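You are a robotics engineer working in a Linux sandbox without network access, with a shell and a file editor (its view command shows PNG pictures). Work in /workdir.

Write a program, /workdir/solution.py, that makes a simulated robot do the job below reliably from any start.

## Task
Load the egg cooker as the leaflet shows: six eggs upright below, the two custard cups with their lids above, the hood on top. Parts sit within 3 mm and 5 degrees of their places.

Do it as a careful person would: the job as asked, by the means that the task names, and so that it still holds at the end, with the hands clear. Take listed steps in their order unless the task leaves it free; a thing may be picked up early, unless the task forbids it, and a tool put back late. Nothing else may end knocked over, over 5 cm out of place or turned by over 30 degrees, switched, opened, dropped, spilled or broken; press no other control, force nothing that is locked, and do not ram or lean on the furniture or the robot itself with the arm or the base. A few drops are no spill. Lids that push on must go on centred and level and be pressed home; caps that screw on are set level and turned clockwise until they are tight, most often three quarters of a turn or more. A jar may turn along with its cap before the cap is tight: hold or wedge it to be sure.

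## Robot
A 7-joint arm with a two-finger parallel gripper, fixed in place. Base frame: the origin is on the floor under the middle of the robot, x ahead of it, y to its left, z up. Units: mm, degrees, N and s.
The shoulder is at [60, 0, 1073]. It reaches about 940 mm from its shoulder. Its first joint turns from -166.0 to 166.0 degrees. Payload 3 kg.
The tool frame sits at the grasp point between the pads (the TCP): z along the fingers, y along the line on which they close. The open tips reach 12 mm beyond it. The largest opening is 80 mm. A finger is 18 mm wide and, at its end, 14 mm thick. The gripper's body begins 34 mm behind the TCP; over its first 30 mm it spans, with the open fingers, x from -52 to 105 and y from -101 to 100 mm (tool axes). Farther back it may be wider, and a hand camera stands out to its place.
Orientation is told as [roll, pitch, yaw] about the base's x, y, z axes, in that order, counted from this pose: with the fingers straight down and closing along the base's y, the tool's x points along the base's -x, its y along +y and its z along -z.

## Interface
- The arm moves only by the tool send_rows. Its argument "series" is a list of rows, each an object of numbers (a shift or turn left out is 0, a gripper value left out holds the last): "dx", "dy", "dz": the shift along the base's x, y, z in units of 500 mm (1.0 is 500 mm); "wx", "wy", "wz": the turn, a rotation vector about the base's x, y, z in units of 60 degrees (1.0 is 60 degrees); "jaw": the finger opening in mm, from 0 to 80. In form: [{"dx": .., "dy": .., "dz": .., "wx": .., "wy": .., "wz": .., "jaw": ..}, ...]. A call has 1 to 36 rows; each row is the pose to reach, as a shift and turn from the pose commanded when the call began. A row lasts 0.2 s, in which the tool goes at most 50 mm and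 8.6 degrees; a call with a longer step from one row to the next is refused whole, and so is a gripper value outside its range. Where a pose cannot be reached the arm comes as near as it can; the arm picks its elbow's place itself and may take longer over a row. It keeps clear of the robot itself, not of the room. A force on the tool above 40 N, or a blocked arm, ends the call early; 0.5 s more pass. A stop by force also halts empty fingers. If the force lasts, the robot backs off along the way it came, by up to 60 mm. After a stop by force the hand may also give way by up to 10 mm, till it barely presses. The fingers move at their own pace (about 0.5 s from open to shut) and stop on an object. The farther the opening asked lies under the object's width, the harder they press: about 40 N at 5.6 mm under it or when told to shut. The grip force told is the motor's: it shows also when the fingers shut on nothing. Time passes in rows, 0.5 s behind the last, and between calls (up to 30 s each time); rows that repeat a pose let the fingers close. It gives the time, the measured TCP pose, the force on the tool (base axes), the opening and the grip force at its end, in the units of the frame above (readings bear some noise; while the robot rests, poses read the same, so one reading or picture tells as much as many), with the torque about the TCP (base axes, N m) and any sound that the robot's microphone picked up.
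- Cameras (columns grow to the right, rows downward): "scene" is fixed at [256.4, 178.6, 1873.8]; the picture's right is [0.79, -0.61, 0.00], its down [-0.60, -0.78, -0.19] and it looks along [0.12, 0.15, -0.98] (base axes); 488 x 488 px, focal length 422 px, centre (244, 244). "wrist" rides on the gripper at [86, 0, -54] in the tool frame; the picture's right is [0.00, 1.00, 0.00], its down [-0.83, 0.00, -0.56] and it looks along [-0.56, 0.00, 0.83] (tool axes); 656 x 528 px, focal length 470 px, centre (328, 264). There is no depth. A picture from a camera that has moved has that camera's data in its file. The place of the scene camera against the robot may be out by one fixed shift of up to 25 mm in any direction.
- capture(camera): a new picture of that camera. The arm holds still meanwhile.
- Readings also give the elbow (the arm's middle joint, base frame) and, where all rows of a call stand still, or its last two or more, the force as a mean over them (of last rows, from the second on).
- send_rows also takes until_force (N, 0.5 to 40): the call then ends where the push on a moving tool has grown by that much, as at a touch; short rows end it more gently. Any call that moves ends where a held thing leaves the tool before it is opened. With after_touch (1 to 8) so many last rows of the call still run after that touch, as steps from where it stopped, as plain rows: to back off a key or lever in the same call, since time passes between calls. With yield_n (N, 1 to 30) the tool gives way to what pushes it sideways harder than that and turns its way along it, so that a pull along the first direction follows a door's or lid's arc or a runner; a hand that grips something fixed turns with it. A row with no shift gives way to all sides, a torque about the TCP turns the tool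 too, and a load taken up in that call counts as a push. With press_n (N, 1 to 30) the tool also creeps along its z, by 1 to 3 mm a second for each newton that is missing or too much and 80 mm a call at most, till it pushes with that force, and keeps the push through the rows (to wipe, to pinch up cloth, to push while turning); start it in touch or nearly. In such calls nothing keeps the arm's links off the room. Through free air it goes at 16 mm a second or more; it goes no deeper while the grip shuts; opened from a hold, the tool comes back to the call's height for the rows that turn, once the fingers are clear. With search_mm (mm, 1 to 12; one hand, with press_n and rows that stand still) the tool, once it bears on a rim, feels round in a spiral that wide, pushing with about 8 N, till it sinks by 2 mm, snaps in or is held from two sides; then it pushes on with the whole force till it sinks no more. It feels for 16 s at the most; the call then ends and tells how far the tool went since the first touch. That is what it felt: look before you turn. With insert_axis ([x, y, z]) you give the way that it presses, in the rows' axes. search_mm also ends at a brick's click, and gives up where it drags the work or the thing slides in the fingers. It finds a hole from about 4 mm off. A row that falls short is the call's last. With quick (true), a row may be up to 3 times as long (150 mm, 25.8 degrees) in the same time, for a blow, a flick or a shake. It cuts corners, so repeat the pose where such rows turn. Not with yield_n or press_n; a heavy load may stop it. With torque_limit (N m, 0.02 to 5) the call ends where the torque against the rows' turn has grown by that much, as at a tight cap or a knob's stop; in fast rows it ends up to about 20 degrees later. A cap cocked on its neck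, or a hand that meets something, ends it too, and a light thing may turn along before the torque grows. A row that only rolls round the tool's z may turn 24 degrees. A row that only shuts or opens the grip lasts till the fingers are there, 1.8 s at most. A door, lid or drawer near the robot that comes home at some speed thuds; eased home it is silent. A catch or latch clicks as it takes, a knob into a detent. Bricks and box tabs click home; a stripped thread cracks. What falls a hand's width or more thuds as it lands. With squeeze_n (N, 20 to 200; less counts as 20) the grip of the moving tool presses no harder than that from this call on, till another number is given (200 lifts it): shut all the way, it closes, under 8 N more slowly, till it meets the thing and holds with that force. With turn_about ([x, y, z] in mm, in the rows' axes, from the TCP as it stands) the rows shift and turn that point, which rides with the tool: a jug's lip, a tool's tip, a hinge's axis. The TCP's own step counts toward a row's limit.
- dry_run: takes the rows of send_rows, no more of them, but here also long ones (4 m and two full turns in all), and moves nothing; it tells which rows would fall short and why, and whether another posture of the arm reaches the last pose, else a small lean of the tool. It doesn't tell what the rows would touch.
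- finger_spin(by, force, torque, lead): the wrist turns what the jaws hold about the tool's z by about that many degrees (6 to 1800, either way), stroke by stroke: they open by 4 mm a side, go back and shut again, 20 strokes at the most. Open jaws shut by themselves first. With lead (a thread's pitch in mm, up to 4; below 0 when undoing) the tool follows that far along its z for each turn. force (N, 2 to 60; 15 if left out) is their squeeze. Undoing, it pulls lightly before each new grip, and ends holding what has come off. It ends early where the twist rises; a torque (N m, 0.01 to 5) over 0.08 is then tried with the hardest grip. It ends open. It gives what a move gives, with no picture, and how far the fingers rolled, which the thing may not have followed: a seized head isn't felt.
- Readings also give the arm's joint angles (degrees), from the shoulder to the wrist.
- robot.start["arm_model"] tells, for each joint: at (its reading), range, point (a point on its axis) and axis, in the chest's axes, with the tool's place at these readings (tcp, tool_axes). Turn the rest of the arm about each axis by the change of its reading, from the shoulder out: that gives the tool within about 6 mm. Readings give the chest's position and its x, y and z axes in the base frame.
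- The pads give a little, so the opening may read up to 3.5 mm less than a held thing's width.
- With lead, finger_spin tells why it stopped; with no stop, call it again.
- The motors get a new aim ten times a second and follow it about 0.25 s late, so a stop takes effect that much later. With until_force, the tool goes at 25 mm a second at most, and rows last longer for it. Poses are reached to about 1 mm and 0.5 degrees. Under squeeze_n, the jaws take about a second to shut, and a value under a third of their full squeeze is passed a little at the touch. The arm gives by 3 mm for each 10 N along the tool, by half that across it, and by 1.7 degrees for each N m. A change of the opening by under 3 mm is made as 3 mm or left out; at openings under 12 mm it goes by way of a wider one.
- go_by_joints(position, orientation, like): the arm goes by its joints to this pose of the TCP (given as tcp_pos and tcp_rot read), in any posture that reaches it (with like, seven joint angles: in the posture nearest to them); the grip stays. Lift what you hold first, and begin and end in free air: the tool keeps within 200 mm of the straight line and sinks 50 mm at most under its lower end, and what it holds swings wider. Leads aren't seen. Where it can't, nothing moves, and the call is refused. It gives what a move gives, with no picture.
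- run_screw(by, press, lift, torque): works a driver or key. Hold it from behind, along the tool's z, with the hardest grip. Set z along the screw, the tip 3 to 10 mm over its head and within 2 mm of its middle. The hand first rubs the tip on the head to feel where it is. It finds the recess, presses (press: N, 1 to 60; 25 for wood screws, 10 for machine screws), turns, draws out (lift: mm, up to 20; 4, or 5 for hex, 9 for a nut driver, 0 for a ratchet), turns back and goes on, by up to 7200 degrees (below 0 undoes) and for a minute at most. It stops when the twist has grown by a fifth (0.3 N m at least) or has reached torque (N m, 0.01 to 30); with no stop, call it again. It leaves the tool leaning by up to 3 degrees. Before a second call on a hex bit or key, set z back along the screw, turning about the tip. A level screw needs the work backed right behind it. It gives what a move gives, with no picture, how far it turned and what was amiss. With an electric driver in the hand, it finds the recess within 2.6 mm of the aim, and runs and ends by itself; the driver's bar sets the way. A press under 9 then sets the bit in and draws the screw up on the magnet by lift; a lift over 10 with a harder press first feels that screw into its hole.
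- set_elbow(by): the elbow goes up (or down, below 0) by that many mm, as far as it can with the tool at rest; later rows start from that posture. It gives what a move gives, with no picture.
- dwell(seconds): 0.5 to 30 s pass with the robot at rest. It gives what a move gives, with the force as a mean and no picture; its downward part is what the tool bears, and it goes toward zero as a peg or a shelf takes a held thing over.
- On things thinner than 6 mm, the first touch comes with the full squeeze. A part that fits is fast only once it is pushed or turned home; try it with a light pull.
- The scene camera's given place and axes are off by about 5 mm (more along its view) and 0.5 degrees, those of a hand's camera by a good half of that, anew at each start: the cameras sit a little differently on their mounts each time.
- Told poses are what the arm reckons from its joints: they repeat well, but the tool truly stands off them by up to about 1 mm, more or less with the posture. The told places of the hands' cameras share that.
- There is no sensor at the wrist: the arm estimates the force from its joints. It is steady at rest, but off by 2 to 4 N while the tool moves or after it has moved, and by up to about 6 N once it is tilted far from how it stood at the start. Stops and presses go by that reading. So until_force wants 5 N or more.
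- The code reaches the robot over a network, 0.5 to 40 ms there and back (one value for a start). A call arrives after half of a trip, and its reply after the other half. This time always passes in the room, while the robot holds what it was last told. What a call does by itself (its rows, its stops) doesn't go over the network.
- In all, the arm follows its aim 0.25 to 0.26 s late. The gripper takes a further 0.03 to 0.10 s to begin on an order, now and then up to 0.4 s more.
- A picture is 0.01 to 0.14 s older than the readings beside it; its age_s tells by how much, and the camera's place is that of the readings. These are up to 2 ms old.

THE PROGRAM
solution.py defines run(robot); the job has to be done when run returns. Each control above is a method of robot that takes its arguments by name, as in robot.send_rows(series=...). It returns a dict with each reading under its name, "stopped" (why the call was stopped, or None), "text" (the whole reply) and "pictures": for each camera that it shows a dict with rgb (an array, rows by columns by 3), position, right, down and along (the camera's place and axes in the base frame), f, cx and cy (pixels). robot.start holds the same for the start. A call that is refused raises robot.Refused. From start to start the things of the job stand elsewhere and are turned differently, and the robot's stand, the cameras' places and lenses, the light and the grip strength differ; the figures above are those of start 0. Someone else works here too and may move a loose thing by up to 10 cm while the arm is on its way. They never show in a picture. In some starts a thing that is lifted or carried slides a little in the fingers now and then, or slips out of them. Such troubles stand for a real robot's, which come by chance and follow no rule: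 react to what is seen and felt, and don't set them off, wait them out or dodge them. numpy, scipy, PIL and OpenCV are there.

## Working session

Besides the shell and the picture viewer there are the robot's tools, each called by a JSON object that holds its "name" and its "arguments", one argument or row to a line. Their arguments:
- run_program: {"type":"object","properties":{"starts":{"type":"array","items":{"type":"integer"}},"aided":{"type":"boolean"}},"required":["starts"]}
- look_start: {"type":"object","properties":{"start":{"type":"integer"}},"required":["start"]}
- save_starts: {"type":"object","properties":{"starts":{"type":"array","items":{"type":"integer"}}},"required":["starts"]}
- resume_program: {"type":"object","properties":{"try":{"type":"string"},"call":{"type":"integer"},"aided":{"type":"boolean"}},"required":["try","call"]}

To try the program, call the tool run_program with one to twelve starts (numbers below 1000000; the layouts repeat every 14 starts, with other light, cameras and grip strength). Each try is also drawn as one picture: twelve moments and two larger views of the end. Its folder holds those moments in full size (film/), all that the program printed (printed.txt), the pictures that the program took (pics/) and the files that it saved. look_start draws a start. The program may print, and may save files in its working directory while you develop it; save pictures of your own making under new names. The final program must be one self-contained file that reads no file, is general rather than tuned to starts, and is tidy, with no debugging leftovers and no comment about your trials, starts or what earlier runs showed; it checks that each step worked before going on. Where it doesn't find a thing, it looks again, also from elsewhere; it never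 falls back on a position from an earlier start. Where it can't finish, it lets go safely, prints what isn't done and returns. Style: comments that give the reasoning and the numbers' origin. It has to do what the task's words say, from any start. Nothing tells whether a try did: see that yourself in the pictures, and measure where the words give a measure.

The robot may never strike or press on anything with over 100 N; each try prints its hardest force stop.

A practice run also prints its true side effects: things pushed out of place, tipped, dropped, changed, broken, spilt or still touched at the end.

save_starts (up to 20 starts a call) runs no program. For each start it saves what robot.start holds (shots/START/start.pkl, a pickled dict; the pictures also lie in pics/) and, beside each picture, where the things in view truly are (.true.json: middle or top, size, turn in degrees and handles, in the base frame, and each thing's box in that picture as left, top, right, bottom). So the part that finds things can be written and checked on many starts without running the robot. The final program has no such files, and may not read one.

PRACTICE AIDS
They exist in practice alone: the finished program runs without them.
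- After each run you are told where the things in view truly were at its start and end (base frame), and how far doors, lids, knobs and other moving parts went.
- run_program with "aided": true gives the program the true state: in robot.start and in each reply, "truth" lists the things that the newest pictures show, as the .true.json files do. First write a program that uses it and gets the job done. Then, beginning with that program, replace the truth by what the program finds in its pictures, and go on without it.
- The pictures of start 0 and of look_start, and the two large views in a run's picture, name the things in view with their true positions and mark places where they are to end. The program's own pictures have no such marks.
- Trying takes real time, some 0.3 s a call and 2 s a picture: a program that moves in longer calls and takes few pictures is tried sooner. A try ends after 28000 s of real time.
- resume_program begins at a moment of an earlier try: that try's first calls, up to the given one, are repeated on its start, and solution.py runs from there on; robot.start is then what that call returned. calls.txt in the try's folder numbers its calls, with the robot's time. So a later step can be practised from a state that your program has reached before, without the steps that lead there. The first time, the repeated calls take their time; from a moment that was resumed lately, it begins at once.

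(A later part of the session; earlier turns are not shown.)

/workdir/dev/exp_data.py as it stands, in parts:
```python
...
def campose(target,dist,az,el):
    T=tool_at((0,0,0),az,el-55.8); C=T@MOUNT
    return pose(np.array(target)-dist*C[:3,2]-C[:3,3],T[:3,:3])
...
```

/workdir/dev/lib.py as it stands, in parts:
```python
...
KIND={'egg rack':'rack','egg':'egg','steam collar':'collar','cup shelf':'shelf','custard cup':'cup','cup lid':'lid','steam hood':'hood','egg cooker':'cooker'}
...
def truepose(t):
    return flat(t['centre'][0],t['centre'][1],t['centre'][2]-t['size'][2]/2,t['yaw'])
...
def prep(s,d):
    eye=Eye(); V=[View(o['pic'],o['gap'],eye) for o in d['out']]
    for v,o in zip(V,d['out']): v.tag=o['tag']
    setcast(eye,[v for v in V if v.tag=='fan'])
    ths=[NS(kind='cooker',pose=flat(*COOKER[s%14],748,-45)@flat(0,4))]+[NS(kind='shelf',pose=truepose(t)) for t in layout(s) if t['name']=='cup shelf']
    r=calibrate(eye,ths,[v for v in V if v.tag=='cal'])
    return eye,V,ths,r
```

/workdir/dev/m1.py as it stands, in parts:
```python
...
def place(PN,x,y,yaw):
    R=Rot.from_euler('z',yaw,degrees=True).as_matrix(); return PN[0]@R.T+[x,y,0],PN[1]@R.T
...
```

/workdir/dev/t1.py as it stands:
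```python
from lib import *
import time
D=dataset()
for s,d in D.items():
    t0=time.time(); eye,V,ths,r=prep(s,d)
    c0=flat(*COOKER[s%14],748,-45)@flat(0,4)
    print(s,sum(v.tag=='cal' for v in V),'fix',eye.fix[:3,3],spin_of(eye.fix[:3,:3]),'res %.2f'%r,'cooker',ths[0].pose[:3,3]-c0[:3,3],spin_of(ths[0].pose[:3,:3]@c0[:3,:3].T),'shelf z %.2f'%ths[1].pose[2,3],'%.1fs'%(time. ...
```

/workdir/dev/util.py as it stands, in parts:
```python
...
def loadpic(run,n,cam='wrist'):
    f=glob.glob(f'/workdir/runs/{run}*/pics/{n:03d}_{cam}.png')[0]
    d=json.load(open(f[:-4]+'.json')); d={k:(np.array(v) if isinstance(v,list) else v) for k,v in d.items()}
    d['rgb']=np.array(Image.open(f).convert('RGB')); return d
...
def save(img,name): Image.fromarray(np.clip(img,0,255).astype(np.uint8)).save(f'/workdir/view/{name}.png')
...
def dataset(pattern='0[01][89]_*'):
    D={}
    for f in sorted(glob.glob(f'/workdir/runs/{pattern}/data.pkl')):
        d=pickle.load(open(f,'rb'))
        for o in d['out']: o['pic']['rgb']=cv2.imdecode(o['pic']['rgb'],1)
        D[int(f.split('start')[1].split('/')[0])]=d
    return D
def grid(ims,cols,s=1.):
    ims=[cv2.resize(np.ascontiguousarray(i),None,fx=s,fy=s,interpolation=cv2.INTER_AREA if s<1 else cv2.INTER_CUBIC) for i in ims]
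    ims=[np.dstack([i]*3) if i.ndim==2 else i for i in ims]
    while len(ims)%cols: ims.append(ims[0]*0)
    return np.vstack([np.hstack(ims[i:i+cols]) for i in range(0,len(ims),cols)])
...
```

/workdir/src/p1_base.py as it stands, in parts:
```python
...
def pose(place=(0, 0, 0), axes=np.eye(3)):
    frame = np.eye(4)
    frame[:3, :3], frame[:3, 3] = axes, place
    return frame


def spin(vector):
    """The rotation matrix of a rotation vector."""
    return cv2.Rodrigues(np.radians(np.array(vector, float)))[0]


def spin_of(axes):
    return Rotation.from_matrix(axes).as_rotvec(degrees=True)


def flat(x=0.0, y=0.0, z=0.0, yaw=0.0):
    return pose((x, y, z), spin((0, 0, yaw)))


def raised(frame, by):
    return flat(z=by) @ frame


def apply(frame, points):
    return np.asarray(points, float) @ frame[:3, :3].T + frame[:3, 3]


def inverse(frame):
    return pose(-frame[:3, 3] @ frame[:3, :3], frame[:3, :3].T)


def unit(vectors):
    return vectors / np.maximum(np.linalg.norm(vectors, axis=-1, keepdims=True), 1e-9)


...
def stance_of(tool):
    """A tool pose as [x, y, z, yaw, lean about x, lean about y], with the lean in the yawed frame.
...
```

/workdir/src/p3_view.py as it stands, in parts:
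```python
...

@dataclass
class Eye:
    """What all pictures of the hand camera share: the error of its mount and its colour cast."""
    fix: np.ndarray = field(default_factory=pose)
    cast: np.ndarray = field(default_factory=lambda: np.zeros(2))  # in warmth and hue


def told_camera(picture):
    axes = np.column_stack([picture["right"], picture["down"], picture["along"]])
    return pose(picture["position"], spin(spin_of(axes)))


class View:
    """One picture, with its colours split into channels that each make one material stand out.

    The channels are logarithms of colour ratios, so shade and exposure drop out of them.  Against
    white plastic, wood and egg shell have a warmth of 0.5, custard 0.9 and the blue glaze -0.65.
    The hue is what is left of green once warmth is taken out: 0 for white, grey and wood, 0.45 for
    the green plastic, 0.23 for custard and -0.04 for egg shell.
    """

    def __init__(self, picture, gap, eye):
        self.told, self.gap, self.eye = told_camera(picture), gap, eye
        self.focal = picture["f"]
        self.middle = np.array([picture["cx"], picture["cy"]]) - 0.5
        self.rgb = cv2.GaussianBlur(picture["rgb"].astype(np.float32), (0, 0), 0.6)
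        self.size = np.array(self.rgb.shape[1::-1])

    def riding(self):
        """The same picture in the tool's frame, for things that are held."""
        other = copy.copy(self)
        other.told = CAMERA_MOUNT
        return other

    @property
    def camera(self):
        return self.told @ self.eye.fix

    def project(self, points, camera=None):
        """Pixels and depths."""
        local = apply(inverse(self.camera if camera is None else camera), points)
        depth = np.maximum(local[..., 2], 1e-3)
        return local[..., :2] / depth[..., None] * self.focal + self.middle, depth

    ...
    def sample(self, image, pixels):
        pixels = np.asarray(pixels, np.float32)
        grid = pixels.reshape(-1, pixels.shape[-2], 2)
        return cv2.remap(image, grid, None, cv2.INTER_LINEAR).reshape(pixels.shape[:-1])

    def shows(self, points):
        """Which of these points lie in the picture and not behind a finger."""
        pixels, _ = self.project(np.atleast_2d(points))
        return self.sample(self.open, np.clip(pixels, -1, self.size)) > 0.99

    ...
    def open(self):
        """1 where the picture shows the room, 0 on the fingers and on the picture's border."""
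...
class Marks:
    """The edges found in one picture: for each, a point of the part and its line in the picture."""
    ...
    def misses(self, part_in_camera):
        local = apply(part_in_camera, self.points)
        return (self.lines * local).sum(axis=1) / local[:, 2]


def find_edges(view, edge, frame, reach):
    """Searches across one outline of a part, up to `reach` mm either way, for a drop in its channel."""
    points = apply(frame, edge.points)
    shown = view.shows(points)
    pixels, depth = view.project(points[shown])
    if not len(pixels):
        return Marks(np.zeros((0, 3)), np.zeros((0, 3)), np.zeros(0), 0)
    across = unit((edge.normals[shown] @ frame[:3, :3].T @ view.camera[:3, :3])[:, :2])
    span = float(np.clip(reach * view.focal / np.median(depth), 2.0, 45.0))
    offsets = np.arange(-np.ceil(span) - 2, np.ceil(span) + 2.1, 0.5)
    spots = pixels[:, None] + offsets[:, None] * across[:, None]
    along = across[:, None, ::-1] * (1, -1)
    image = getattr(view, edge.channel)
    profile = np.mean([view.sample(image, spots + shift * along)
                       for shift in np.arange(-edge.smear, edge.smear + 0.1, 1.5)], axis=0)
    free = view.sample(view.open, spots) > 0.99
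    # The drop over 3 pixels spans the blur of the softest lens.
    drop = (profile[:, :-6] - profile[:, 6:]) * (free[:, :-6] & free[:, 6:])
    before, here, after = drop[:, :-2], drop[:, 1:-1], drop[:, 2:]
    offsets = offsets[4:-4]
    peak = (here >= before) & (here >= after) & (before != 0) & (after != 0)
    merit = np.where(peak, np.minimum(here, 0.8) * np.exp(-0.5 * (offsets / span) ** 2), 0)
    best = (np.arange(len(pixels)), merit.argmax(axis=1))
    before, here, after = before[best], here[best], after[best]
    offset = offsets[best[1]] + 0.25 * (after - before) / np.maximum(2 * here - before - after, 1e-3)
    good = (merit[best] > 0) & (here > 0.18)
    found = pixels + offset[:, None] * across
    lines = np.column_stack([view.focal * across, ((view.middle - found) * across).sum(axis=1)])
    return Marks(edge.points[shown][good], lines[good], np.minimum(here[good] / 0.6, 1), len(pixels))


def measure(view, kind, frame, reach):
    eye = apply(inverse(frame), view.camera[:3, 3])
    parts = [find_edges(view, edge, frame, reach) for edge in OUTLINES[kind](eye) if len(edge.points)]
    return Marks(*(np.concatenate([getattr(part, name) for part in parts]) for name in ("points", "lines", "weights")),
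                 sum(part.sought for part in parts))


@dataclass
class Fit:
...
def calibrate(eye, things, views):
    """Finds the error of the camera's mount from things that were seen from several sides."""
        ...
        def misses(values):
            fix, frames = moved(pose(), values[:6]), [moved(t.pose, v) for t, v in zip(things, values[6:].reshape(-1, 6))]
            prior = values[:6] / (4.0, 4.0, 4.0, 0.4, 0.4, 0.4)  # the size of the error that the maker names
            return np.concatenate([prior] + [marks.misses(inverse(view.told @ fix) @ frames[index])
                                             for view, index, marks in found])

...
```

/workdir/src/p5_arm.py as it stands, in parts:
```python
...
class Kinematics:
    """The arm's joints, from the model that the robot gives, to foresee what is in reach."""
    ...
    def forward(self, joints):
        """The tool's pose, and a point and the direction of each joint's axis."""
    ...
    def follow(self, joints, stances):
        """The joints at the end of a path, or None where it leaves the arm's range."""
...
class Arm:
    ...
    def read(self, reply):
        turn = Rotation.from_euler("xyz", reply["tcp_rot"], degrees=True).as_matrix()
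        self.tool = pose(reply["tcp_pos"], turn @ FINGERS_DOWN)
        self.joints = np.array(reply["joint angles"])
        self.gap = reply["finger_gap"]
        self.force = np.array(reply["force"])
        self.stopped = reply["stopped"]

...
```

View /workdir/view/a.png

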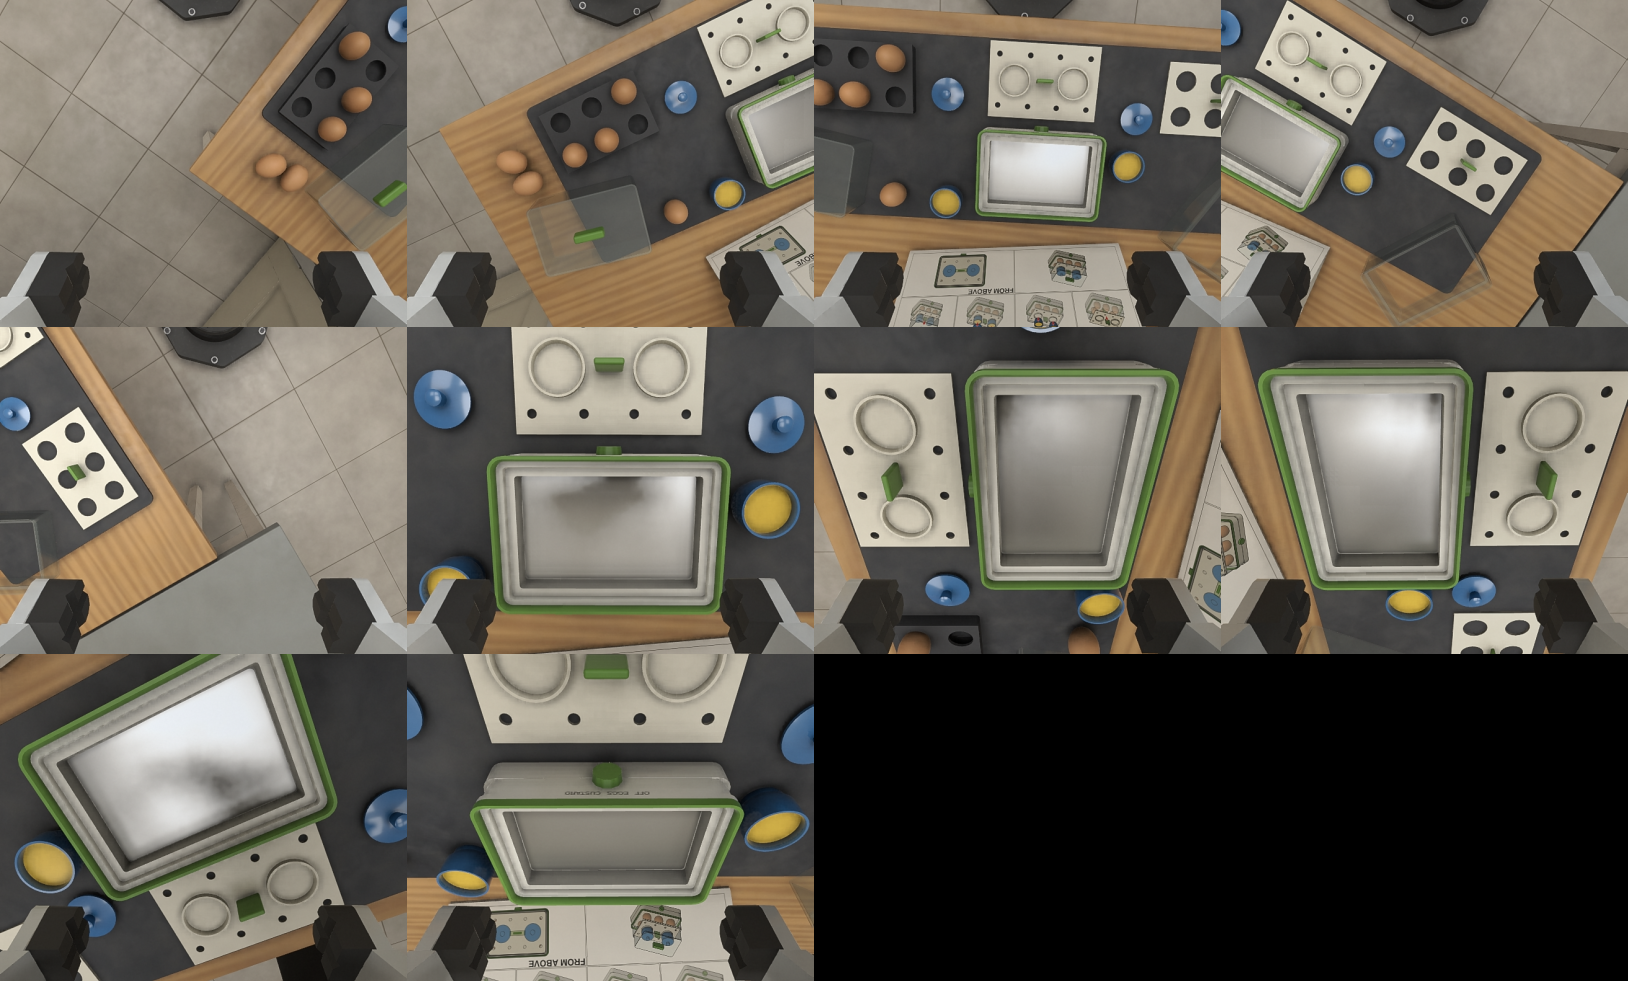

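```bash
cd /workdir; python - <<'E'
s=open('src/p3_view.py').read()
i=s.index('@dataclass\nclass Fit:')
s=s[:i]+'''@dataclass
class Fit:
    pose: np.ndarray
    agree: np.ndarray  # per view: how many points of the outline have an edge within a pixel or so
    sought: np.ndarray  # per view: how many are in the picture

    @property
    def score(self):
        return self.agree.sum() / max(self.sought.sum(), 25)


def fit_together(kinds, guesses, views, reach, doubt, calibrate=False):
    """The poses that lay the parts' outlines on the pictures' edges, by robust least squares.

    `reach` is how far off the guesses may be, and `doubt` how firmly they are held where the
    pictures say little: mm along, then degrees about, the axes of the frame that the views are in.
    Each view may slip by 0.3 mm, as the arm's told pose errs a little differently from place to
    place.  With `calibrate`, the camera's mount is corrected too; it is told to some 4 mm and 0.4 degrees.
    """
    def offset(frame, guess, pivot):
        return np.r_[apply(frame, pivot) - apply(guess, pivot), np.radians(spin_of(frame[:3, :3] @ guess[:3, :3].T))]

    eye, frames = views[0].eye, list(guesses)
    pivots = [(0, 0, MIDDLE[kind]) for kind in kinds]
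    slips = np.zeros((len(views), 3))
    stiffness = 1 / np.r_[np.full(3, 4.0), np.radians(np.full(3, 0.4)), np.full(slips.size, 0.3),
                          np.tile(np.r_[doubt[:3], np.radians(doubt[3:])], len(kinds))] ** 2
    first_part = 6 + slips.size
    free = slice(0 if calibrate else 6, None)
    for span in [reach, *(span for span in (12.0, 8.0, 5.0, 3.0, 2.0) if span <= reach), 1.2, 1.2]:
        found = [[measure(view, kind, frame, span) for view in views] for kind, frame in zip(kinds, frames)]
        agree = np.zeros((len(kinds), len(views)), int)
        for _ in range(4):
            drift = np.r_[offset(eye.fix, pose(), (0, 0, 0)), slips.ravel(), *map(offset, frames, guesses, pivots)]
            system, pull = np.diag(stiffness), -stiffness * drift
            for part, index in np.ndindex(agree.shape):
                camera, marks = views[index].camera, found[part][index]
                points = apply(frames[part], marks.points)
                local = apply(inverse(camera), points) + slips[index]
                slope = marks.lines / local[:, 2:]
                miss = (slope * local).sum(axis=1)
                shift = slope @ camera[:3, :3].T
                rows = np.hstack([-slope, np.cross(slope, local), slope,
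                                  shift, np.cross(points - apply(frames[part], pivots[part]), shift)])
                pixel = views[index].focal / local[:, 2]  # pixels to the mm
                weights = marks.weights / (1 + (miss / np.maximum(0.3 * span * pixel, 0.6)) ** 2) ** 2
                columns = np.r_[0:6, 6 + 3 * index + np.arange(3), first_part + 6 * part + np.arange(6)]
                system[np.ix_(columns, columns)] += rows.T @ (rows * weights[:, None])
                pull[columns] -= rows.T @ (weights * miss)
                agree[part, index] = (np.abs(miss) < np.maximum(0.5 * pixel, 1.2)).sum()
            change = np.zeros(len(pull))
            change[free] = np.linalg.solve(system[free, free], pull[free])
            eye.fix = eye.fix @ pose(change[:3], spin(np.degrees(change[3:6])))
            slips += change[6:first_part].reshape(-1, 3)
            for part, step in enumerate(change[first_part:].reshape(-1, 6)):
                middle, turn = apply(frames[part], pivots[part]), spin(np.degrees(step[3:]))
                frames[part] = pose(middle + step[:3] - turn @ middle, turn) @ frames[part]
    return [Fit(frame, counts, np.array([marks.sought for marks in each]))
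            for frame, counts, each in zip(frames, agree, found)]


def fit(kind, guess, views, reach, doubt):
    return fit_together([kind], [guess], views, reach, doubt)[0]


'''
open('src/p3_view.py','w').write(s)
s=open('dev/lib.py').read()
s=s.replace("""    r=calibrate(eye,ths,[v for v in V if v.tag=='cal'])
""","""    r=fit_together([t.kind for t in ths],[t.pose for t in ths],[v for v in V if v.tag=='cal'],6.,(10,10,10,1,1,10),True)
    for t,f in zip(ths,r): t.pose=f.pose
""")
open('dev/lib.py','w').write(s)
E
cd dev; sed -i "s/'res %.2f'%r/'sc %.2f %.2f'%(r[0].score,r[1].score)/" t1.py; python --version; python t1.py; head -5 ../runs/009_start27/calls.txt; cat ../runs/009_start27/printed.txt | head
```

```text
Python 3.13.15
1 5 fix [ 1.18  0.97 -5.84] [ 0.28 -0.11  0.19] sc 0.87 0.90 cooker [ 0.37 -1.03  1.49] [-0.05 -0.16  0.02] shelf z 747.90 0.2s
12 5 fix [ 0.87 -0.43  2.12] [0.08 0.07 0.17] sc 0.91 0.95 cooker [ 2.01 -1.3   0.82] [ 0.01 -0.13 -0.19] shelf z 747.40 0.3s
2 5 fix [ 2.6  -1.68  5.84] [-0.29  0.17  0.29] sc 0.84 0.86 cooker [-2.02  0.32  0.94] [ 0.18  0.1  -0.08] shelf z 747.36 0.2s
4 5 fix [ 0.35  0.64 -3.35] [-0.02 -0.21 -0.02] sc 0.89 0.92 cooker [1.16 0.46 0.66] [-0.05 -0.05 -0.09] shelf z 747.46 0.1s
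7 5 fix [-1.67  0.87  1.09] [ 0.03 -0.26 -0.09] sc 0.87 0.91 cooker [ 1.59 -0.61  1.37] [-0.02 -0.1  -0.06] shelf z 747.80 0.2s
17 4 fix [ 0.72  1.43 -0.3 ] [-0.29 -0.16 -0.06] sc 0.89 0.93 cooker [ 1.09 -1.66  1.79] [ 0.06 -0.16 -0.36] shelf z 748.32 0.2s
19 4 fix [ 1.91 -1.01  2.01] [-0.14 -0.02  0.08] sc 0.93 0.96 cooker [ 1.68 -1.46  1.53] [-0.01 -0.18 -0.15] shelf z 748.13 0.2s
20 5 fix [-1.87  2.76 -0.98] [ 0.15 -0.14  0.04] sc 0.87 0.89 cooker [0.14 0.29 0.97] [-0.07 -0.07  0.05] shelf z 747.52 0.2s
22 5 fix [-2.4   0.15  2.4 ] [ 0.3   0.34 -0.25] sc 0.87 0.93 cooker [0.93 0.43 1.4 ] [-0.03 -0.23  0.51] shelf z 747.77 0.2s
23 4 fix [-1.8   1.23  3.3 ] [-0.21 -0.02 -0.04] sc 0.94 0.98 cooker [-0.7   1.3   0.86] [ 0.07 -0.05 -0.05] shelf z 747.73 0.2s
24 5 fix [ 1.42 -0.02 -0.54] [-0.28  0.26  0.08] sc 0.87 0.91 cooker [0.47 0.38 0.47] [-0.09 -0.19  0.02] shelf z 746.88 0.2s
25 5 fix [ 0.62 -0.1  -5.45] [-0.12 -0.38 -0.09] sc 0.94 0.96 cooker [ 1.67 -0.37  0.92] [ 0.06 -0.03 -0.04] shelf z 747.69 0.2s
27 4 fix [2.22 3.13 0.37] [ 0.17 -0.2  -0.03] sc 0.91 0.95 cooker [-0.66 -2.62  1.05] [-0.13  0.11 -0.25] shelf z 748.20 0.2s
1 6.5 s send_rows
2 6.5 s capture
3 9.2 s send_rows
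4 9.2 s capture
5 11.9 s send_rows
no fan 34
no fan 48
no fan 62
no fan 76
no fan 90
```

{"name": "save_starts", "arguments": {
  "starts": [27,22,17]
}}

```text
shots/27: start.pkl, pics/000_scene.true.json, pics/000_wrist.true.json
shots/22: start.pkl, pics/000_scene.true.json, pics/000_wrist.true.json
shots/17: start.pkl, pics/000_scene.true.json, pics/000_wrist.true.json
```

```bash
cd /workdir/dev; cat > k2.py <<'E'
from lib import *
for s in list(range(14))+[17,22,27]:
    st=pickle.load(open(f'../shots/{s}/start.pkl','rb')); K=Kinematics(st)
    print(s,st['chest position'],st['tcp_pos'],st['tcp_rot'],st['joint angles'],K.shoulder)
print(K.low,K.high)
exec(open('exp_data.py').read())
q=np.array(st['joint angles']); T=K.forward(q)[0]
for az,rad,dist,el in [(a,530,520,84) if i%2==0 else (a,760,560,68) for i,a in enumerate(range(-8,105,14))]:
    d=np.array([np.cos(np.radians(az)),np.sin(np.radians(az)),0]); G=campose(np.array([60,0,750])+rad*d,dist,az,el)
    s=stance_of(T); e=stance_of(G); z=max(s[2],e[2],960); path=[s,np.r_[s[:2],z,s[3:]],np.r_[e[:2],z,e[3:]],e]
    K.JOINT_MARGIN=-100; q2=K.follow(q,path); print(az,e,q2)
    if q2 is not None: q=q2; T=G
E
python k2.py
```

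```text
0 [0.0, 0.0, 1072.9] [99.0, 362.9, 1062.2] [0.1, 0.0, -0.1] [76.1, -32.4, 7.3, 151.3, 4.5, 60.9, 80.2] [  60.     0.  1072.9]
1 [-0.1, -0.0, 1072.8] [489.9, 42.5, 1101.5] [0.0, 0.0, 0.0] [5.5, -21.4, 0.2, 136.6, 0.1, 64.8, 5.6] [  59.9    0.  1072.8]
2 [-0.2, 0.2, 1073.0] [249.4, 333.4, 1038.6] [0.1, 0.2, 0.0] [59.3, -26.8, 1.0, 150.8, 0.8, 56.0, 59.7] [  59.8    0.2 1073. ]
3 [0.2, 0.1, 1073.1] [429.1, 177.9, 1035.1] [0.0, 0.0, 0.0] [25.4, -21.5, 0.4, 146.8, 0.1, 54.7, 25.7] [  60.2    0.1 1073.1]
4 [0.1, -0.1, 1072.9] [484.4, 154.4, 1025.1] [0.0, 0.0, -0.1] [19.2, -13.2, 0.8, 140.6, 0.2, 52.6, 19.9] [  60.1   -0.1 1072.9]
5 [0.3, -0.0, 1073.0] [234.1, 355.8, 1037.2] [0.0, 0.0, -0.1] [62.6, -24.2, 1.3, 148.9, 0.7, 55.3, 63.5] [  60.3    0.  1073. ]
6 [0.0, 0.0, 1073.2] [245.7, 421.3, 1020.2] [0.0, 0.0, 0.0] [65.5, -11.3, 0.7, 139.4, 0.2, 51.9, 66.1] [  60.     0.  1073.2]
7 [0.1, -0.1, 1072.8] [465.4, 4.3, 1053.3] [0.0, 0.0, 0.0] [0.4, -23.7, 0.2, 146.0, 0.1, 57.7, 0.6] [  60.1   -0.1 1072.8]
8 [0.1, -0.1, 1073.0] [131.6, 471.9, 1039.0] [0.0, 0.0, 0.0] [77.4, -9.8, 3.9, 134.8, 0.8, 55.0, 80.7] [  60.1   -0.1 1073. ]
9 [-0.0, -0.1, 1073.1] [270.3, 435.9, 1025.9] [0.0, 0.0, -0.1] [64.1, -7.7, 0.2, 134.5, 0.0, 53.2, 64.3] [  60.    -0.1 1073.1]
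10 [0.2, -0.1, 1073.0] [225.2, 441.1, 1086.0] [0.0, 0.0, 0.0] [68.9, -13.8, 0.5, 131.6, 0.2, 62.1, 69.4] [  60.2   -0.1 1073. ]
11 [0.0, 0.0, 1073.0] [212.4, 355.1, 1003.5] [0.0, 0.0, 0.0] [65.6, -23.0, 1.2, 153.3, 0.6, 49.7, 66.3] [  60.    0. 1073.]
12 [0.1, -0.0, 1073.0] [403.9, 24.4, 1011.3] [0.0, 0.0, -0.1] [3.9, -32.3, 0.2, 159.4, 0.2, 52.9, 4.0] [  60.1    0.  1073. ]
13 [-0.1, -0.1, 1073.1] [376.1, 260.2, 1100.9] [0.0, 0.0, 0.1] [38.7, -25.6, 0.7, 140.3, 0.3, 65.3, 39.1] [  59.9   -0.1 1073.1]
17 [0.0, 0.1, 1072.9] [481.9, -57.6, 1016.0] [0.0, 0.0, -0.1] [-6.0, -17.0, -1.7, 145.8, -0.6, 51.2, -7.2] [  60.     0.1 1072.9]
22 [0.1, -0.1, 1073.0] [186.2, 377.6, 1041.7] [0.1, -0.2, 0.1] [70.1, -24.3, 1.4, 148.3, 0.5, 55.8, 71.0] [  60.1   -0.1 1073. ]
27 [-0.2, 0.1, 1072.9] [-1.8, 511.0, 1002.9] [0.0, 0.0, 0.0] [89.0, -0.9, 7.9, 130.3, 0.1, 50.6, 96.8] [  59.8    0.1 1072.9]
[-164.  -99. -164.    6. -164.  -33. -209.] [164.  99. 164. 174. 164. 179. 119.]
-8 [ 580.68  -73.18 1178.94   -8.      0.     28.2 ] [ 117.37  -31.62 -105.55   80.83  -21.25  116.65   19.52]
6 [ 679.33   65.09 1198.25    6.      0.     12.2 ] [ 143.56  -39.39 -109.05   65.06  -33.4   109.56   18.41]
20 [ 554.09  179.83 1178.94   20.     -0.     28.2 ] [ 143.94  -34.55 -101.66   80.74  -23.63  117.63   21.71]
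34 [ 576.27  348.23 1198.25   34.      0.     12.2 ] [ 170.77  -41.08 -106.17   64.87  -35.61  110.44   19.47]
48 [ 411.83  390.75 1178.94   48.     -0.     28.2 ] [171.26 -36.89 -98.95  80.54 -25.53 118.5   23.4 ]
62 [ 352.36  549.85 1198.25   62.     -0.     12.2 ] [ 198.26  -42.41 -104.01   64.73  -37.32  111.15   20.27]
76 [ 187.2   510.18 1178.94   76.     -0.     28.2 ] [198.87 -38.72 -96.97  80.39 -26.99 119.22  24.71]
90 [  60.    622.74 1198.25   90.      0.     12.2 ] [ 225.92  -43.45 -102.35   64.64  -38.66  111.72   20.9 ]
104 [ -67.2   510.18 1178.94  104.      0.     28.2 ] [226.64 -40.14 -95.48  80.26 -28.13 119.8   25.72]
```

```bash
cd /workdir/dev; cat > d1.py <<'E'
from lib import *
D=dataset(); R={}
kinds=sys.argv[1].split(',')
for s,d in D.items():
    eye,V,ths,r=prep(s,d); dz=ths[1].pose[2,3]-748
    items=[('cooker',flat(0,0,748+dz-ths[0].pose[2,3])@ths[0].pose,[v for v in V if v.tag=='cal'],None),('shelf',ths[1].pose,[v for v in V if v.tag=='cal'],None)]
    for t in d['things']:
        k=KIND.get(t['name']); vs=[v for v in V if v.tag==(t['name'],t['centre'])]
        if k and vs and not t['tilt'] and k not in('shelf','cooker'): items.append((k,raised(truepose(t),dz),vs,t))
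    for k,g,vs,t in items:
        if k not in kinds: continue
        f=fit(k,g,vs,3.,(5,5,.02,.02,.02,3 if k not in('egg','cup','lid') else .1))
        if t and '-v' in sys.argv: print(s,k,len(vs),f.pose[:3,3]-g[:3,3],'%.2f'%spin_of(f.pose[:3,:3]@g[:3,:3].T)[2],'%.2f'%f.score)
        for v in vs:
            e0=apply(inverse(f.pose),v.camera[:3,3])
            for gi,e in enumerate(OUTLINES[k](e0)):
                for p,n in zip(e.points,e.normals):
                    pass
                if not len(e.points): continue
                m=find_edges(v,e,f.pose,2.5)
                if not len(m.points): continue
                idx=[np.argmin(((e.points-p)**2).sum(1)) for p in m.points]
                loc=apply(inverse(v.camera)@f.pose,m.points); px=loc[:,2]/v.focal
                out=-m.misses(inverse(v.camera)@f.pose)*px
                for p,n,o,q in zip(m.points,e.normals[idx],out,px): R.setdefault((k,gi),[]).append(np.r_[p,n,o,q])
for key,a in R.items():
    a=np.array(a); n=a[:,3:6]; p=a[:,:3]; o=a[:,6]
    if key[0] in('egg','cup','lid'):
        for z0 in np.arange(0,57,4):
            m=(p[:,2]>=z0)&(p[:,2]<z0+4)
            if m.sum()>10: print(key,'z',z0,m.sum(),'nz %.2f med %.2f mad %.2f'%(n[m,2].mean(),np.median(o[m]),np.median(abs(o[m]-np.median(o[m])))))
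        continue
    A=np.column_stack([n[:,0]*np.sign(p[:,0]),n[:,1]*np.sign(p[:,1]),n[:,2]])
    if key[1]==1 and key[0] in('rack','shelf'): A=np.column_stack([np.hypot(n[:,0],n[:,1]),n[:,2]])
    w=np.ones(len(o))
    for _ in range(20):
        x=np.linalg.lstsq(A*w[:,None],o*w,rcond=None)[0]; e=o-A@x; w=1/np.sqrt(1+(e/.3)**2)
    print(key,len(o),'dims',x,'mad %.2f'%np.median(abs(e)),'raw med %.2f'%np.median(o),'px %.2f'%np.median(a[:,7]))
pickle.dump(R,open('/tmp/R.pkl','wb'))
E
python d1.py cooker,shelf,rack,egg,cup,lid,hood,collar -v
```

```text
1 rack 2 [-0.27 -0.78 -0.  ] 0.04 0.94
1 egg 2 [ 0.43 -0.81  0.  ] -0.00 0.61
1 collar 2 [0.44 0.08 0.  ] -0.33 0.58
1 cup 2 [-0.18  0.45  0.  ] 0.00 0.78
1 lid 2 [-0.18 -1.45  0.  ] -0.00 0.40
1 cup 2 [0.65 0.06 0.  ] 0.00 0.69
1 lid 2 [ 1.5  -0.46  0.  ] -0.00 0.46
12 rack 2 [ 1.6  -0.94 -0.  ] -0.13 0.94
12 egg 2 [ 2.16 -0.31  0.  ] -0.00 0.58
12 collar 2 [ 1.99 -0.04  0.  ] 0.14 0.72
12 cup 2 [0.98 0.2  0.  ] 0.00 0.70
12 lid 2 [ 1.58 -1.44  0.  ] -0.00 0.40
12 cup 2 [0.79 0.1  0.  ] 0.00 0.64
12 lid 2 [ 1.6  -1.69  0.  ] -0.00 0.42
12 hood 2 [ 1.25 -0.58  0.  ] -0.02 0.54
2 rack 2 [-3.27  0.04  0.  ] -0.05 0.91
2 egg 2 [-1.04  0.69  0.01] -0.00 0.78
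2 cup 2 [-1.68  0.44  0.  ] 0.00 0.62
2 lid 2 [-0.97 -1.15  0.  ] -0.00 0.40
2 cup 2 [-1.64  0.65  0.  ] 0.00 0.74
2 lid 2 [-1.81 -0.56  0.  ] 0.00 0.40
2 hood 2 [-0.79  1.61  0.  ] 0.19 0.44
4 rack 2 [ 0.92  1.03 -0.  ] -0.07 0.91
4 egg 2 [ 0.54 -0.38  0.  ] 0.00 0.76
4 cup 2 [1.38 1.21 0.  ] 0.00 0.75
4 lid 2 [1.74 0.37 0.  ] 0.00 0.45
4 cup 2 [0.56 0.21 0.  ] 0.00 0.78
4 lid 2 [ 0.8  -0.19  0.  ] 0.00 0.42
7 rack 2 [ 1.33 -0.06 -0.  ] -0.05 0.93
7 egg 2 [ 1.3  -0.98  0.  ] 0.00 0.49
7 collar 2 [1.02 0.01 0.  ] 0.53 0.79
7 cup 2 [ 0.45 -0.53 -0.  ] -0.00 0.70
7 lid 2 [ 0.82 -1.07  0.  ] -0.00 0.42
7 cup 2 [ 2.59 -0.12  0.  ] 0.00 0.28
7 lid 2 [ 1.04 -0.56  0.  ] -0.00 0.47
17 rack 2 [ 1.49 -0.82 -0.  ] 0.08 0.94
17 egg 2 [ 0.44 -1.79  0.  ] 0.00 0.56
17 collar 2 [ 1.01 -1.26  0.  ] -0.67 0.76
17 cup 2 [ 0.34 -0.64  0.  ] 0.00 0.77
17 cup 2 [ 0.8  -1.36  0.  ] 0.00 0.67
17 lid 2 [-0.43 -2.71  0.  ] 0.00 0.45
17 hood 2 [-2.5  -3.59 -0.  ] -0.74 0.47
19 rack 2 [ 1.4  -0.54 -0.  ] -0.11 0.90
19 egg 2 [ 1.32 -1.78  0.  ] -0.00 0.53
19 collar 2 [ 1.56 -0.75  0.  ] 0.10 0.66
19 cup 2 [ 1.49 -0.42  0.  ] 0.00 0.79
19 lid 2 [ 1.01 -2.35  0.  ] -0.00 0.40
19 cup 2 [ 0.9  -1.59  0.  ] 0.00 0.84
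19 lid 2 [ 0.28 -2.    0.  ] -0.00 0.40
19 hood 1 [ 1.34 -1.96  0.  ] -0.33 0.49
20 rack 2 [ 0.67  0.52 -0.  ] 0.08 0.91
20 egg 2 [0.11 1.17 0.  ] -0.00 0.54
20 collar 2 [0.99 1.13 0.  ] 0.12 0.72
20 cup 2 [0.22 1.9  0.  ] 0.00 0.68
20 lid 2 [1.6  0.12 0.  ] -0.00 0.40
20 cup 2 [0.38 0.48 0.  ] 0.00 0.62
20 lid 2 [0.22 0.22 0.  ] 0.00 0.39
20 hood 2 [ 0.91  0.15 -0.  ] -0.07 0.38
22 rack 2 [0.5  0.44 0.  ] 0.53 0.89
22 egg 2 [ 0.97 -0.63  0.  ] -0.00 0.62
22 collar 2 [0.89 1.31 0.  ] 0.58 0.51
22 cup 2 [0.33 1.3  0.  ] 0.00 0.75
22 lid 2 [ 0.9 -0.5  0. ] -0.00 0.43
22 cup 2 [1.27 1.45 0.  ] 0.00 0.67
22 lid 2 [0.79 0.13 0.  ] 0.00 0.45
22 hood 2 [ 0.27 -1.37 -0.  ] 0.58 0.53
23 rack 2 [-0.16  1.25 -0.  ] -0.03 0.93
23 egg 2 [-0.8   0.56  0.01] 0.00 0.82
23 collar 2 [0.22 2.28 0.  ] -0.33 0.68
23 cup 2 [-0.64  1.7   0.  ] 0.00 0.78
23 lid 2 [0.46 0.92 0.  ] -0.00 0.60
23 cup 2 [0.04 2.23 0.  ] 0.00 0.78
23 lid 2 [0.47 0.93 0.  ] -0.00 0.61
24 rack 2 [ 0.22  0.84 -0.  ] 0.05 0.94
24 egg 2 [-0.03  0.04  0.  ] -0.00 0.47
24 collar 2 [0.49 1.48 0.  ] 0.07 0.83
24 cup 2 [0.29 1.93 0.  ] 0.00 0.69
24 lid 2 [ 0.51 -0.16  0.  ] -0.00 0.43
24 cup 2 [0.6  1.78 0.  ] 0.00 0.73
24 lid 2 [-0.2  -0.12  0.  ] -0.00 0.42
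24 hood 2 [ 0.06  0.23 -0.  ] -0.33 0.40
25 rack 2 [ 0.95  0.12 -0.  ] -0.05 0.94
25 egg 2 [ 1.67 -1.49  0.  ] 0.00 0.71
25 collar 2 [1.4  0.53 0.  ] -0.06 0.84
25 cup 2 [0.53 0.15 0.  ] 0.00 0.78
25 lid 2 [ 1.05 -0.44  0.  ] -0.00 0.42
25 cup 2 [2.05 0.3  0.  ] 0.00 0.79
25 lid 2 [ 2.34 -0.8   0.  ] -0.00 0.63
25 hood 2 [ 0.27 -0.78 -0.  ] 0.37 0.44
27 rack 2 [-0.03 -1.38 -0.  ] -0.24 0.90
27 egg 2 [-1.08 -1.07  0.  ] 0.00 0.52
27 collar 2 [-0.5  -1.75  0.  ] -0.32 0.84
27 cup 2 [-0.11 -0.84  0.  ] 0.00 0.78
27 lid 2 [-0.85 -1.43  0.  ] -0.00 0.47
27 cup 2 [-0.51 -1.08  0.  ] 0.00 0.78
27 lid 2 [-0.58 -1.5   0.  ] -0.00 0.44
('cooker', 0) 4620 dims [0.41 0.41 0.7 ] mad 0.20 raw med -0.69 px 0.57
('cooker', 1) 4748 dims [ 1.06  0.55 -0.51] mad 0.29 raw med 0.44 px 0.56
('cooker', 2) 1250 dims [-0.32 -0.2   0.52] mad 0.09 raw med -0.38 px 0.48
('shelf', 0) 3926 dims [-0.11 -0.01  0.05] mad 0.12 raw med -0.04 px 0.65
('shelf', 1) 2332 dims [0.24 0.01] mad 0.13 raw med 0.23 px 0.65
('shelf', 2) 1529 dims [-0.63 -0.37 -0.28] mad 0.20 raw med -0.62 px 0.60
('rack', 0) 2330 dims [-0.07 -0.02 -0.09] mad 0.16 raw med -0.05 px 0.70
('rack', 1) 1870 dims [ 0.23 -0.29] mad 0.14 raw med 0.15 px 0.70
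('rack', 2) 824 dims [-1.58 -0.52  1.46] mad 0.20 raw med -0.70 px 0.59
('egg', 0) z 8 55 nz -0.45 med -0.29 mad 0.10
('egg', 0) z 12 258 nz -0.38 med -0.18 mad 0.18
('egg', 0) z 16 278 nz -0.19 med -0.01 mad 0.14
('egg', 0) z 20 382 nz -0.10 med 0.12 mad 0.18
('egg', 0) z 24 272 nz 0.03 med 0.42 mad 0.29
('egg', 0) z 28 230 nz 0.14 med 0.69 mad 0.31
('egg', 0) z 32 283 nz 0.24 med 0.87 mad 0.28
('egg', 0) z 36 318 nz 0.33 med 0.97 mad 0.22
('egg', 0) z 40 86 nz 0.44 med 0.81 mad 0.29
('egg', 0) z 44 143 nz 0.56 med 1.08 mad 0.28
('egg', 0) z 48 185 nz 0.66 med 1.19 mad 0.22
('collar', 0) 1615 dims [0.21 0.04 0.43] mad 0.28 raw med 0.32 px 0.62
('collar', 1) 510 dims [0.41 0.59 1.99] mad 0.64 raw med 0.01 px 0.61
('cup', 0) z 0 525 nz -0.36 med -0.18 mad 0.24
('cup', 0) z 16 949 nz -0.12 med -0.11 mad 0.40
('cup', 0) z 40 2187 nz 0.36 med 0.38 mad 0.39
('lid', 0) z 4 1410 nz -0.19 med 0.08 mad 0.21
('lid', 0) z 8 2181 nz 0.31 med 1.17 mad 0.37
('hood', 0) 997 dims [ 0.19  0.06 -2.26] mad 0.48 raw med -0.84 px 0.62
('hood', 2) 330 dims [0.43 0.35 0.8 ] mad 0.48 raw med 0.65 px 0.52
('hood', 1) 321 dims [-0.11  0.11  2.54] mad 0.92 raw med -0.44 px 0.58
```

```bash
cd /workdir; python - <<'E'
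s=open('src/p3_view.py').read()
i=s.index('def find_edges'); j=s.index('def measure')
s=s[:i]+'''def find_edges(view, edge, frame, reach):
    """Searches across one outline of a part, up to `reach` mm either way, for a drop in its channel."""
    points = apply(frame, edge.points)
    shown = view.shows(points)
    pixels, depth = view.project(points[shown])
    if not len(pixels):
        return Marks(np.zeros((0, 3)), np.zeros((0, 3)), np.zeros(0), 0)
    across = unit((edge.normals[shown] @ frame[:3, :3].T @ view.camera[:3, :3])[:, :2])
    span = float(np.clip(reach * view.focal / np.median(depth), 2.0, 45.0))
    offsets = np.arange(-np.ceil(span) - 4, np.ceil(span) + 4.1, 0.5)
    spots = pixels[:, None] + offsets[:, None] * across[:, None]
    along = across[:, None, ::-1] * (1, -1)

    def drops(image):
        """The fall over 3 pixels, which spans the blur of the softest lens."""
        profile = np.mean([view.sample(image, spots + shift * along)
                           for shift in np.arange(-edge.smear, edge.smear + 0.1, 1.5)], axis=0)
        return profile[:, :-6] - profile[:, 6:]

    free = view.sample(view.open, spots) > 0.99
    drop, offsets = drops(getattr(view, edge.channel)), offsets[3:-3]
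    peak = (drop[:, 5:-5] >= np.maximum(drop[:, 4:-6], drop[:, 6:-4])) & free[:, 4:-12] & free[:, 12:-4]
    merit = np.where(peak, np.minimum(drop[:, 5:-5], 0.8) * np.exp(-0.5 * (offsets[5:-5] / span) ** 2), 0)
    each, best = np.arange(len(pixels)), merit.argmax(axis=1) + 5
    strength = drop[each, best] * (merit.max(axis=1) > 0)
    if edge.channel != "glass":
        # Colour ratios put an edge too far toward its darker side, so it is placed by the colours themselves.
        colours = drops(view.rgb)
        drop = (colours * unit(colours[each, best])[:, None]).sum(axis=2)
        best = best - 4 + drop[each[:, None], best[:, None] + np.arange(-4, 5)].argmax(axis=1)
    before, here, after = (drop[each, best + step] for step in (-1, 0, 1))
    offset = offsets[best] + 0.25 * np.clip((after - before) / np.maximum(2 * here - before - after, 1e-3), -1, 1)
    found = pixels + offset[:, None] * across
    lines = np.column_stack([view.focal * across, ((view.middle - found) * across).sum(axis=1)])
    good = strength > 0.18
    return Marks(edge.points[shown][good], lines[good], np.minimum(strength[good] / 0.6, 1), len(pixels))


'''+s[j:]
s=s.replace('''        grid = pixels.reshape(-1, pixels.shape[-2], 2)
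        return cv2.remap(image, grid, None, cv2.INTER_LINEAR).reshape(pixels.shape[:-1])''','''        grid = pixels.reshape(-1, pixels.shape[-2], 2)
        return cv2.remap(image, grid, None, cv2.INTER_LINEAR).reshape(pixels.shape[:-1] + image.shape[2:])''')
open('src/p3_view.py','w').write(s)
E
cd dev; python t1.py | cut -c1-150; python d1.py cooker,shelf,rack,egg,cup,lid,hood,collar
```

```text
1 5 fix [ 0.98  0.96 -5.99] [ 0.29 -0.07  0.14] sc 0.96 0.98 cooker [ 0.34 -0.92  0.35] [-0.03 -0.06  0.09] shelf z 747.81 0.3s
12 5 fix [ 0.61 -0.3   1.89] [0.11 0.12 0.08] sc 0.98 0.99 cooker [ 1.97 -1.2   0.06] [-0.01 -0.1  -0.06] shelf z 747.44 0.4s
2 5 fix [ 2.29 -1.42  5.44] [-0.26  0.23  0.27] sc 0.96 0.99 cooker [-2.08  0.44  0.02] [ 0.22  0.22 -0.02] shelf z 747.61 0.3s
4 5 fix [ 0.15  0.75 -3.57] [ 0.01 -0.17 -0.13] sc 0.97 0.99 cooker [ 1.11  0.54 -0.26] [-0.09  0.03  0.04] shelf z 747.48 0.2s
7 5 fix [-1.88  0.82  0.96] [ 0.04 -0.22 -0.14] sc 0.96 0.98 cooker [ 1.63 -0.49  0.2 ] [-0.01 -0.06  0.02] shelf z 747.65 0.2s
17 4 fix [ 0.52  1.23 -0.06] [-0.27 -0.11 -0.13] sc 0.96 0.99 cooker [ 1.09 -1.56  0.35] [ 0.   -0.04 -0.26] shelf z 747.84 0.2s
19 4 fix [ 1.81 -1.08  2.02] [-0.12  0.    0.01] sc 0.97 0.98 cooker [ 1.69 -1.4   0.48] [-0.06 -0.11 -0.05] shelf z 747.85 0.1s
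20 5 fix [-2.09  2.78 -1.1 ] [ 0.17 -0.1   0.06] sc 0.97 0.99 cooker [ 0.17  0.42 -0.32] [-0.03  0.04  0.08] shelf z 747.40 0.2s
22 5 fix [-2.11  0.33  2.08] [ 0.34  0.28 -0.1 ] sc 0.92 0.99 cooker [1.02 0.42 0.56] [ 0.   -0.14  0.37] shelf z 747.89 0.2s
23 4 fix [-2.04  1.15  3.41] [-0.18  0.03 -0.07] sc 0.97 0.98 cooker [-0.76  1.38 -0.17] [0.08 0.11 0.02] shelf z 747.40 0.2s
24 5 fix [ 1.26  0.02 -0.78] [-0.26  0.29  0.08] sc 0.97 0.98 cooker [ 0.47  0.45 -0.61] [-0.06 -0.08  0.06] shelf z 746.87 0.2s
25 5 fix [ 0.54 -0.   -5.66] [-0.1  -0.37 -0.14] sc 0.98 0.99 cooker [ 1.65 -0.35  0.27] [ 0.04 -0.01  0.02] shelf z 747.76 0.2s
27 4 fix [2.19 2.56 0.95] [ 0.15 -0.19 -0.04] sc 0.97 0.99 cooker [-0.4  -2.31 -0.53] [-0.1   0.12 -0.22] shelf z 747.42 0.2s
('cooker', 0) 4625 dims [0.12 0.17 0.35] mad 0.12 raw med -0.28 px 0.57
('cooker', 1) 4741 dims [0.16 0.08 0.09] mad 0.13 raw med 0.12 px 0.56
('cooker', 2) 1250 dims [-0.01 -0.02  0.4 ] mad 0.10 raw med -0.11 px 0.48
('shelf', 0) 3940 dims [-0.02 -0.03  0.01] mad 0.10 raw med -0.02 px 0.65
('shelf', 1) 2334 dims [0.24 0.05] mad 0.12 raw med 0.24 px 0.65
('shelf', 2) 1532 dims [-0.37 -0.18  0.07] mad 0.12 raw med -0.30 px 0.60
('rack', 0) 2330 dims [ 0.01  0.04 -0.16] mad 0.13 raw med -0.02 px 0.70
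('rack', 1) 1871 dims [ 0.23 -0.26] mad 0.12 raw med 0.16 px 0.70
('rack', 2) 815 dims [-1.29 -0.18  0.08] mad 0.16 raw med -0.42 px 0.60
('egg', 0) z 8 62 nz -0.45 med -0.28 mad 0.15
('egg', 0) z 12 252 nz -0.38 med -0.23 mad 0.15
('egg', 0) z 16 282 nz -0.19 med -0.13 mad 0.17
('egg', 0) z 20 377 nz -0.10 med -0.07 mad 0.20
('egg', 0) z 24 272 nz 0.03 med 0.02 mad 0.24
('egg', 0) z 28 231 nz 0.14 med 0.10 mad 0.22
('egg', 0) z 32 284 nz 0.24 med 0.16 mad 0.20
('egg', 0) z 36 317 nz 0.33 med 0.26 mad 0.16
('egg', 0) z 40 86 nz 0.44 med 0.44 mad 0.20
('egg', 0) z 44 141 nz 0.56 med 0.59 mad 0.25
('egg', 0) z 48 186 nz 0.66 med 0.71 mad 0.28
('collar', 0) 1615 dims [0.15 0.03 0.43] mad 0.28 raw med 0.31 px 0.62
('collar', 1) 513 dims [0.55 0.71 2.02] mad 0.63 raw med 0.12 px 0.62
('cup', 0) z 0 519 nz -0.36 med -0.72 mad 0.23
('cup', 0) z 16 953 nz -0.12 med -0.69 mad 0.60
('cup', 0) z 40 2185 nz 0.36 med 0.05 mad 0.12
('lid', 0) z 4 1413 nz -0.19 med -0.12 mad 0.15
('lid', 0) z 8 2187 nz 0.31 med 0.20 mad 0.17
('hood', 0) 1009 dims [ 0.2   0.2  -2.55] mad 0.53 raw med -0.75 px 0.62
('hood', 2) 329 dims [1.17 0.07 1.4 ] mad 0.56 raw med 0.87 px 0.52
('hood', 1) 317 dims [ 0.29 -0.05  1.61] mad 0.95 raw med -0.35 px 0.58
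```

```bash
cd /workdir/dev; python - <<'E'
from lib import *
ims=[]
for n in (115,119,124,19,29,38):
    p=loadpic('004',n); ims.append(255*(p['rgb']/255.)**.75)
save(grid(ims,3,1),'a')
E
```

```text
(no output)
```

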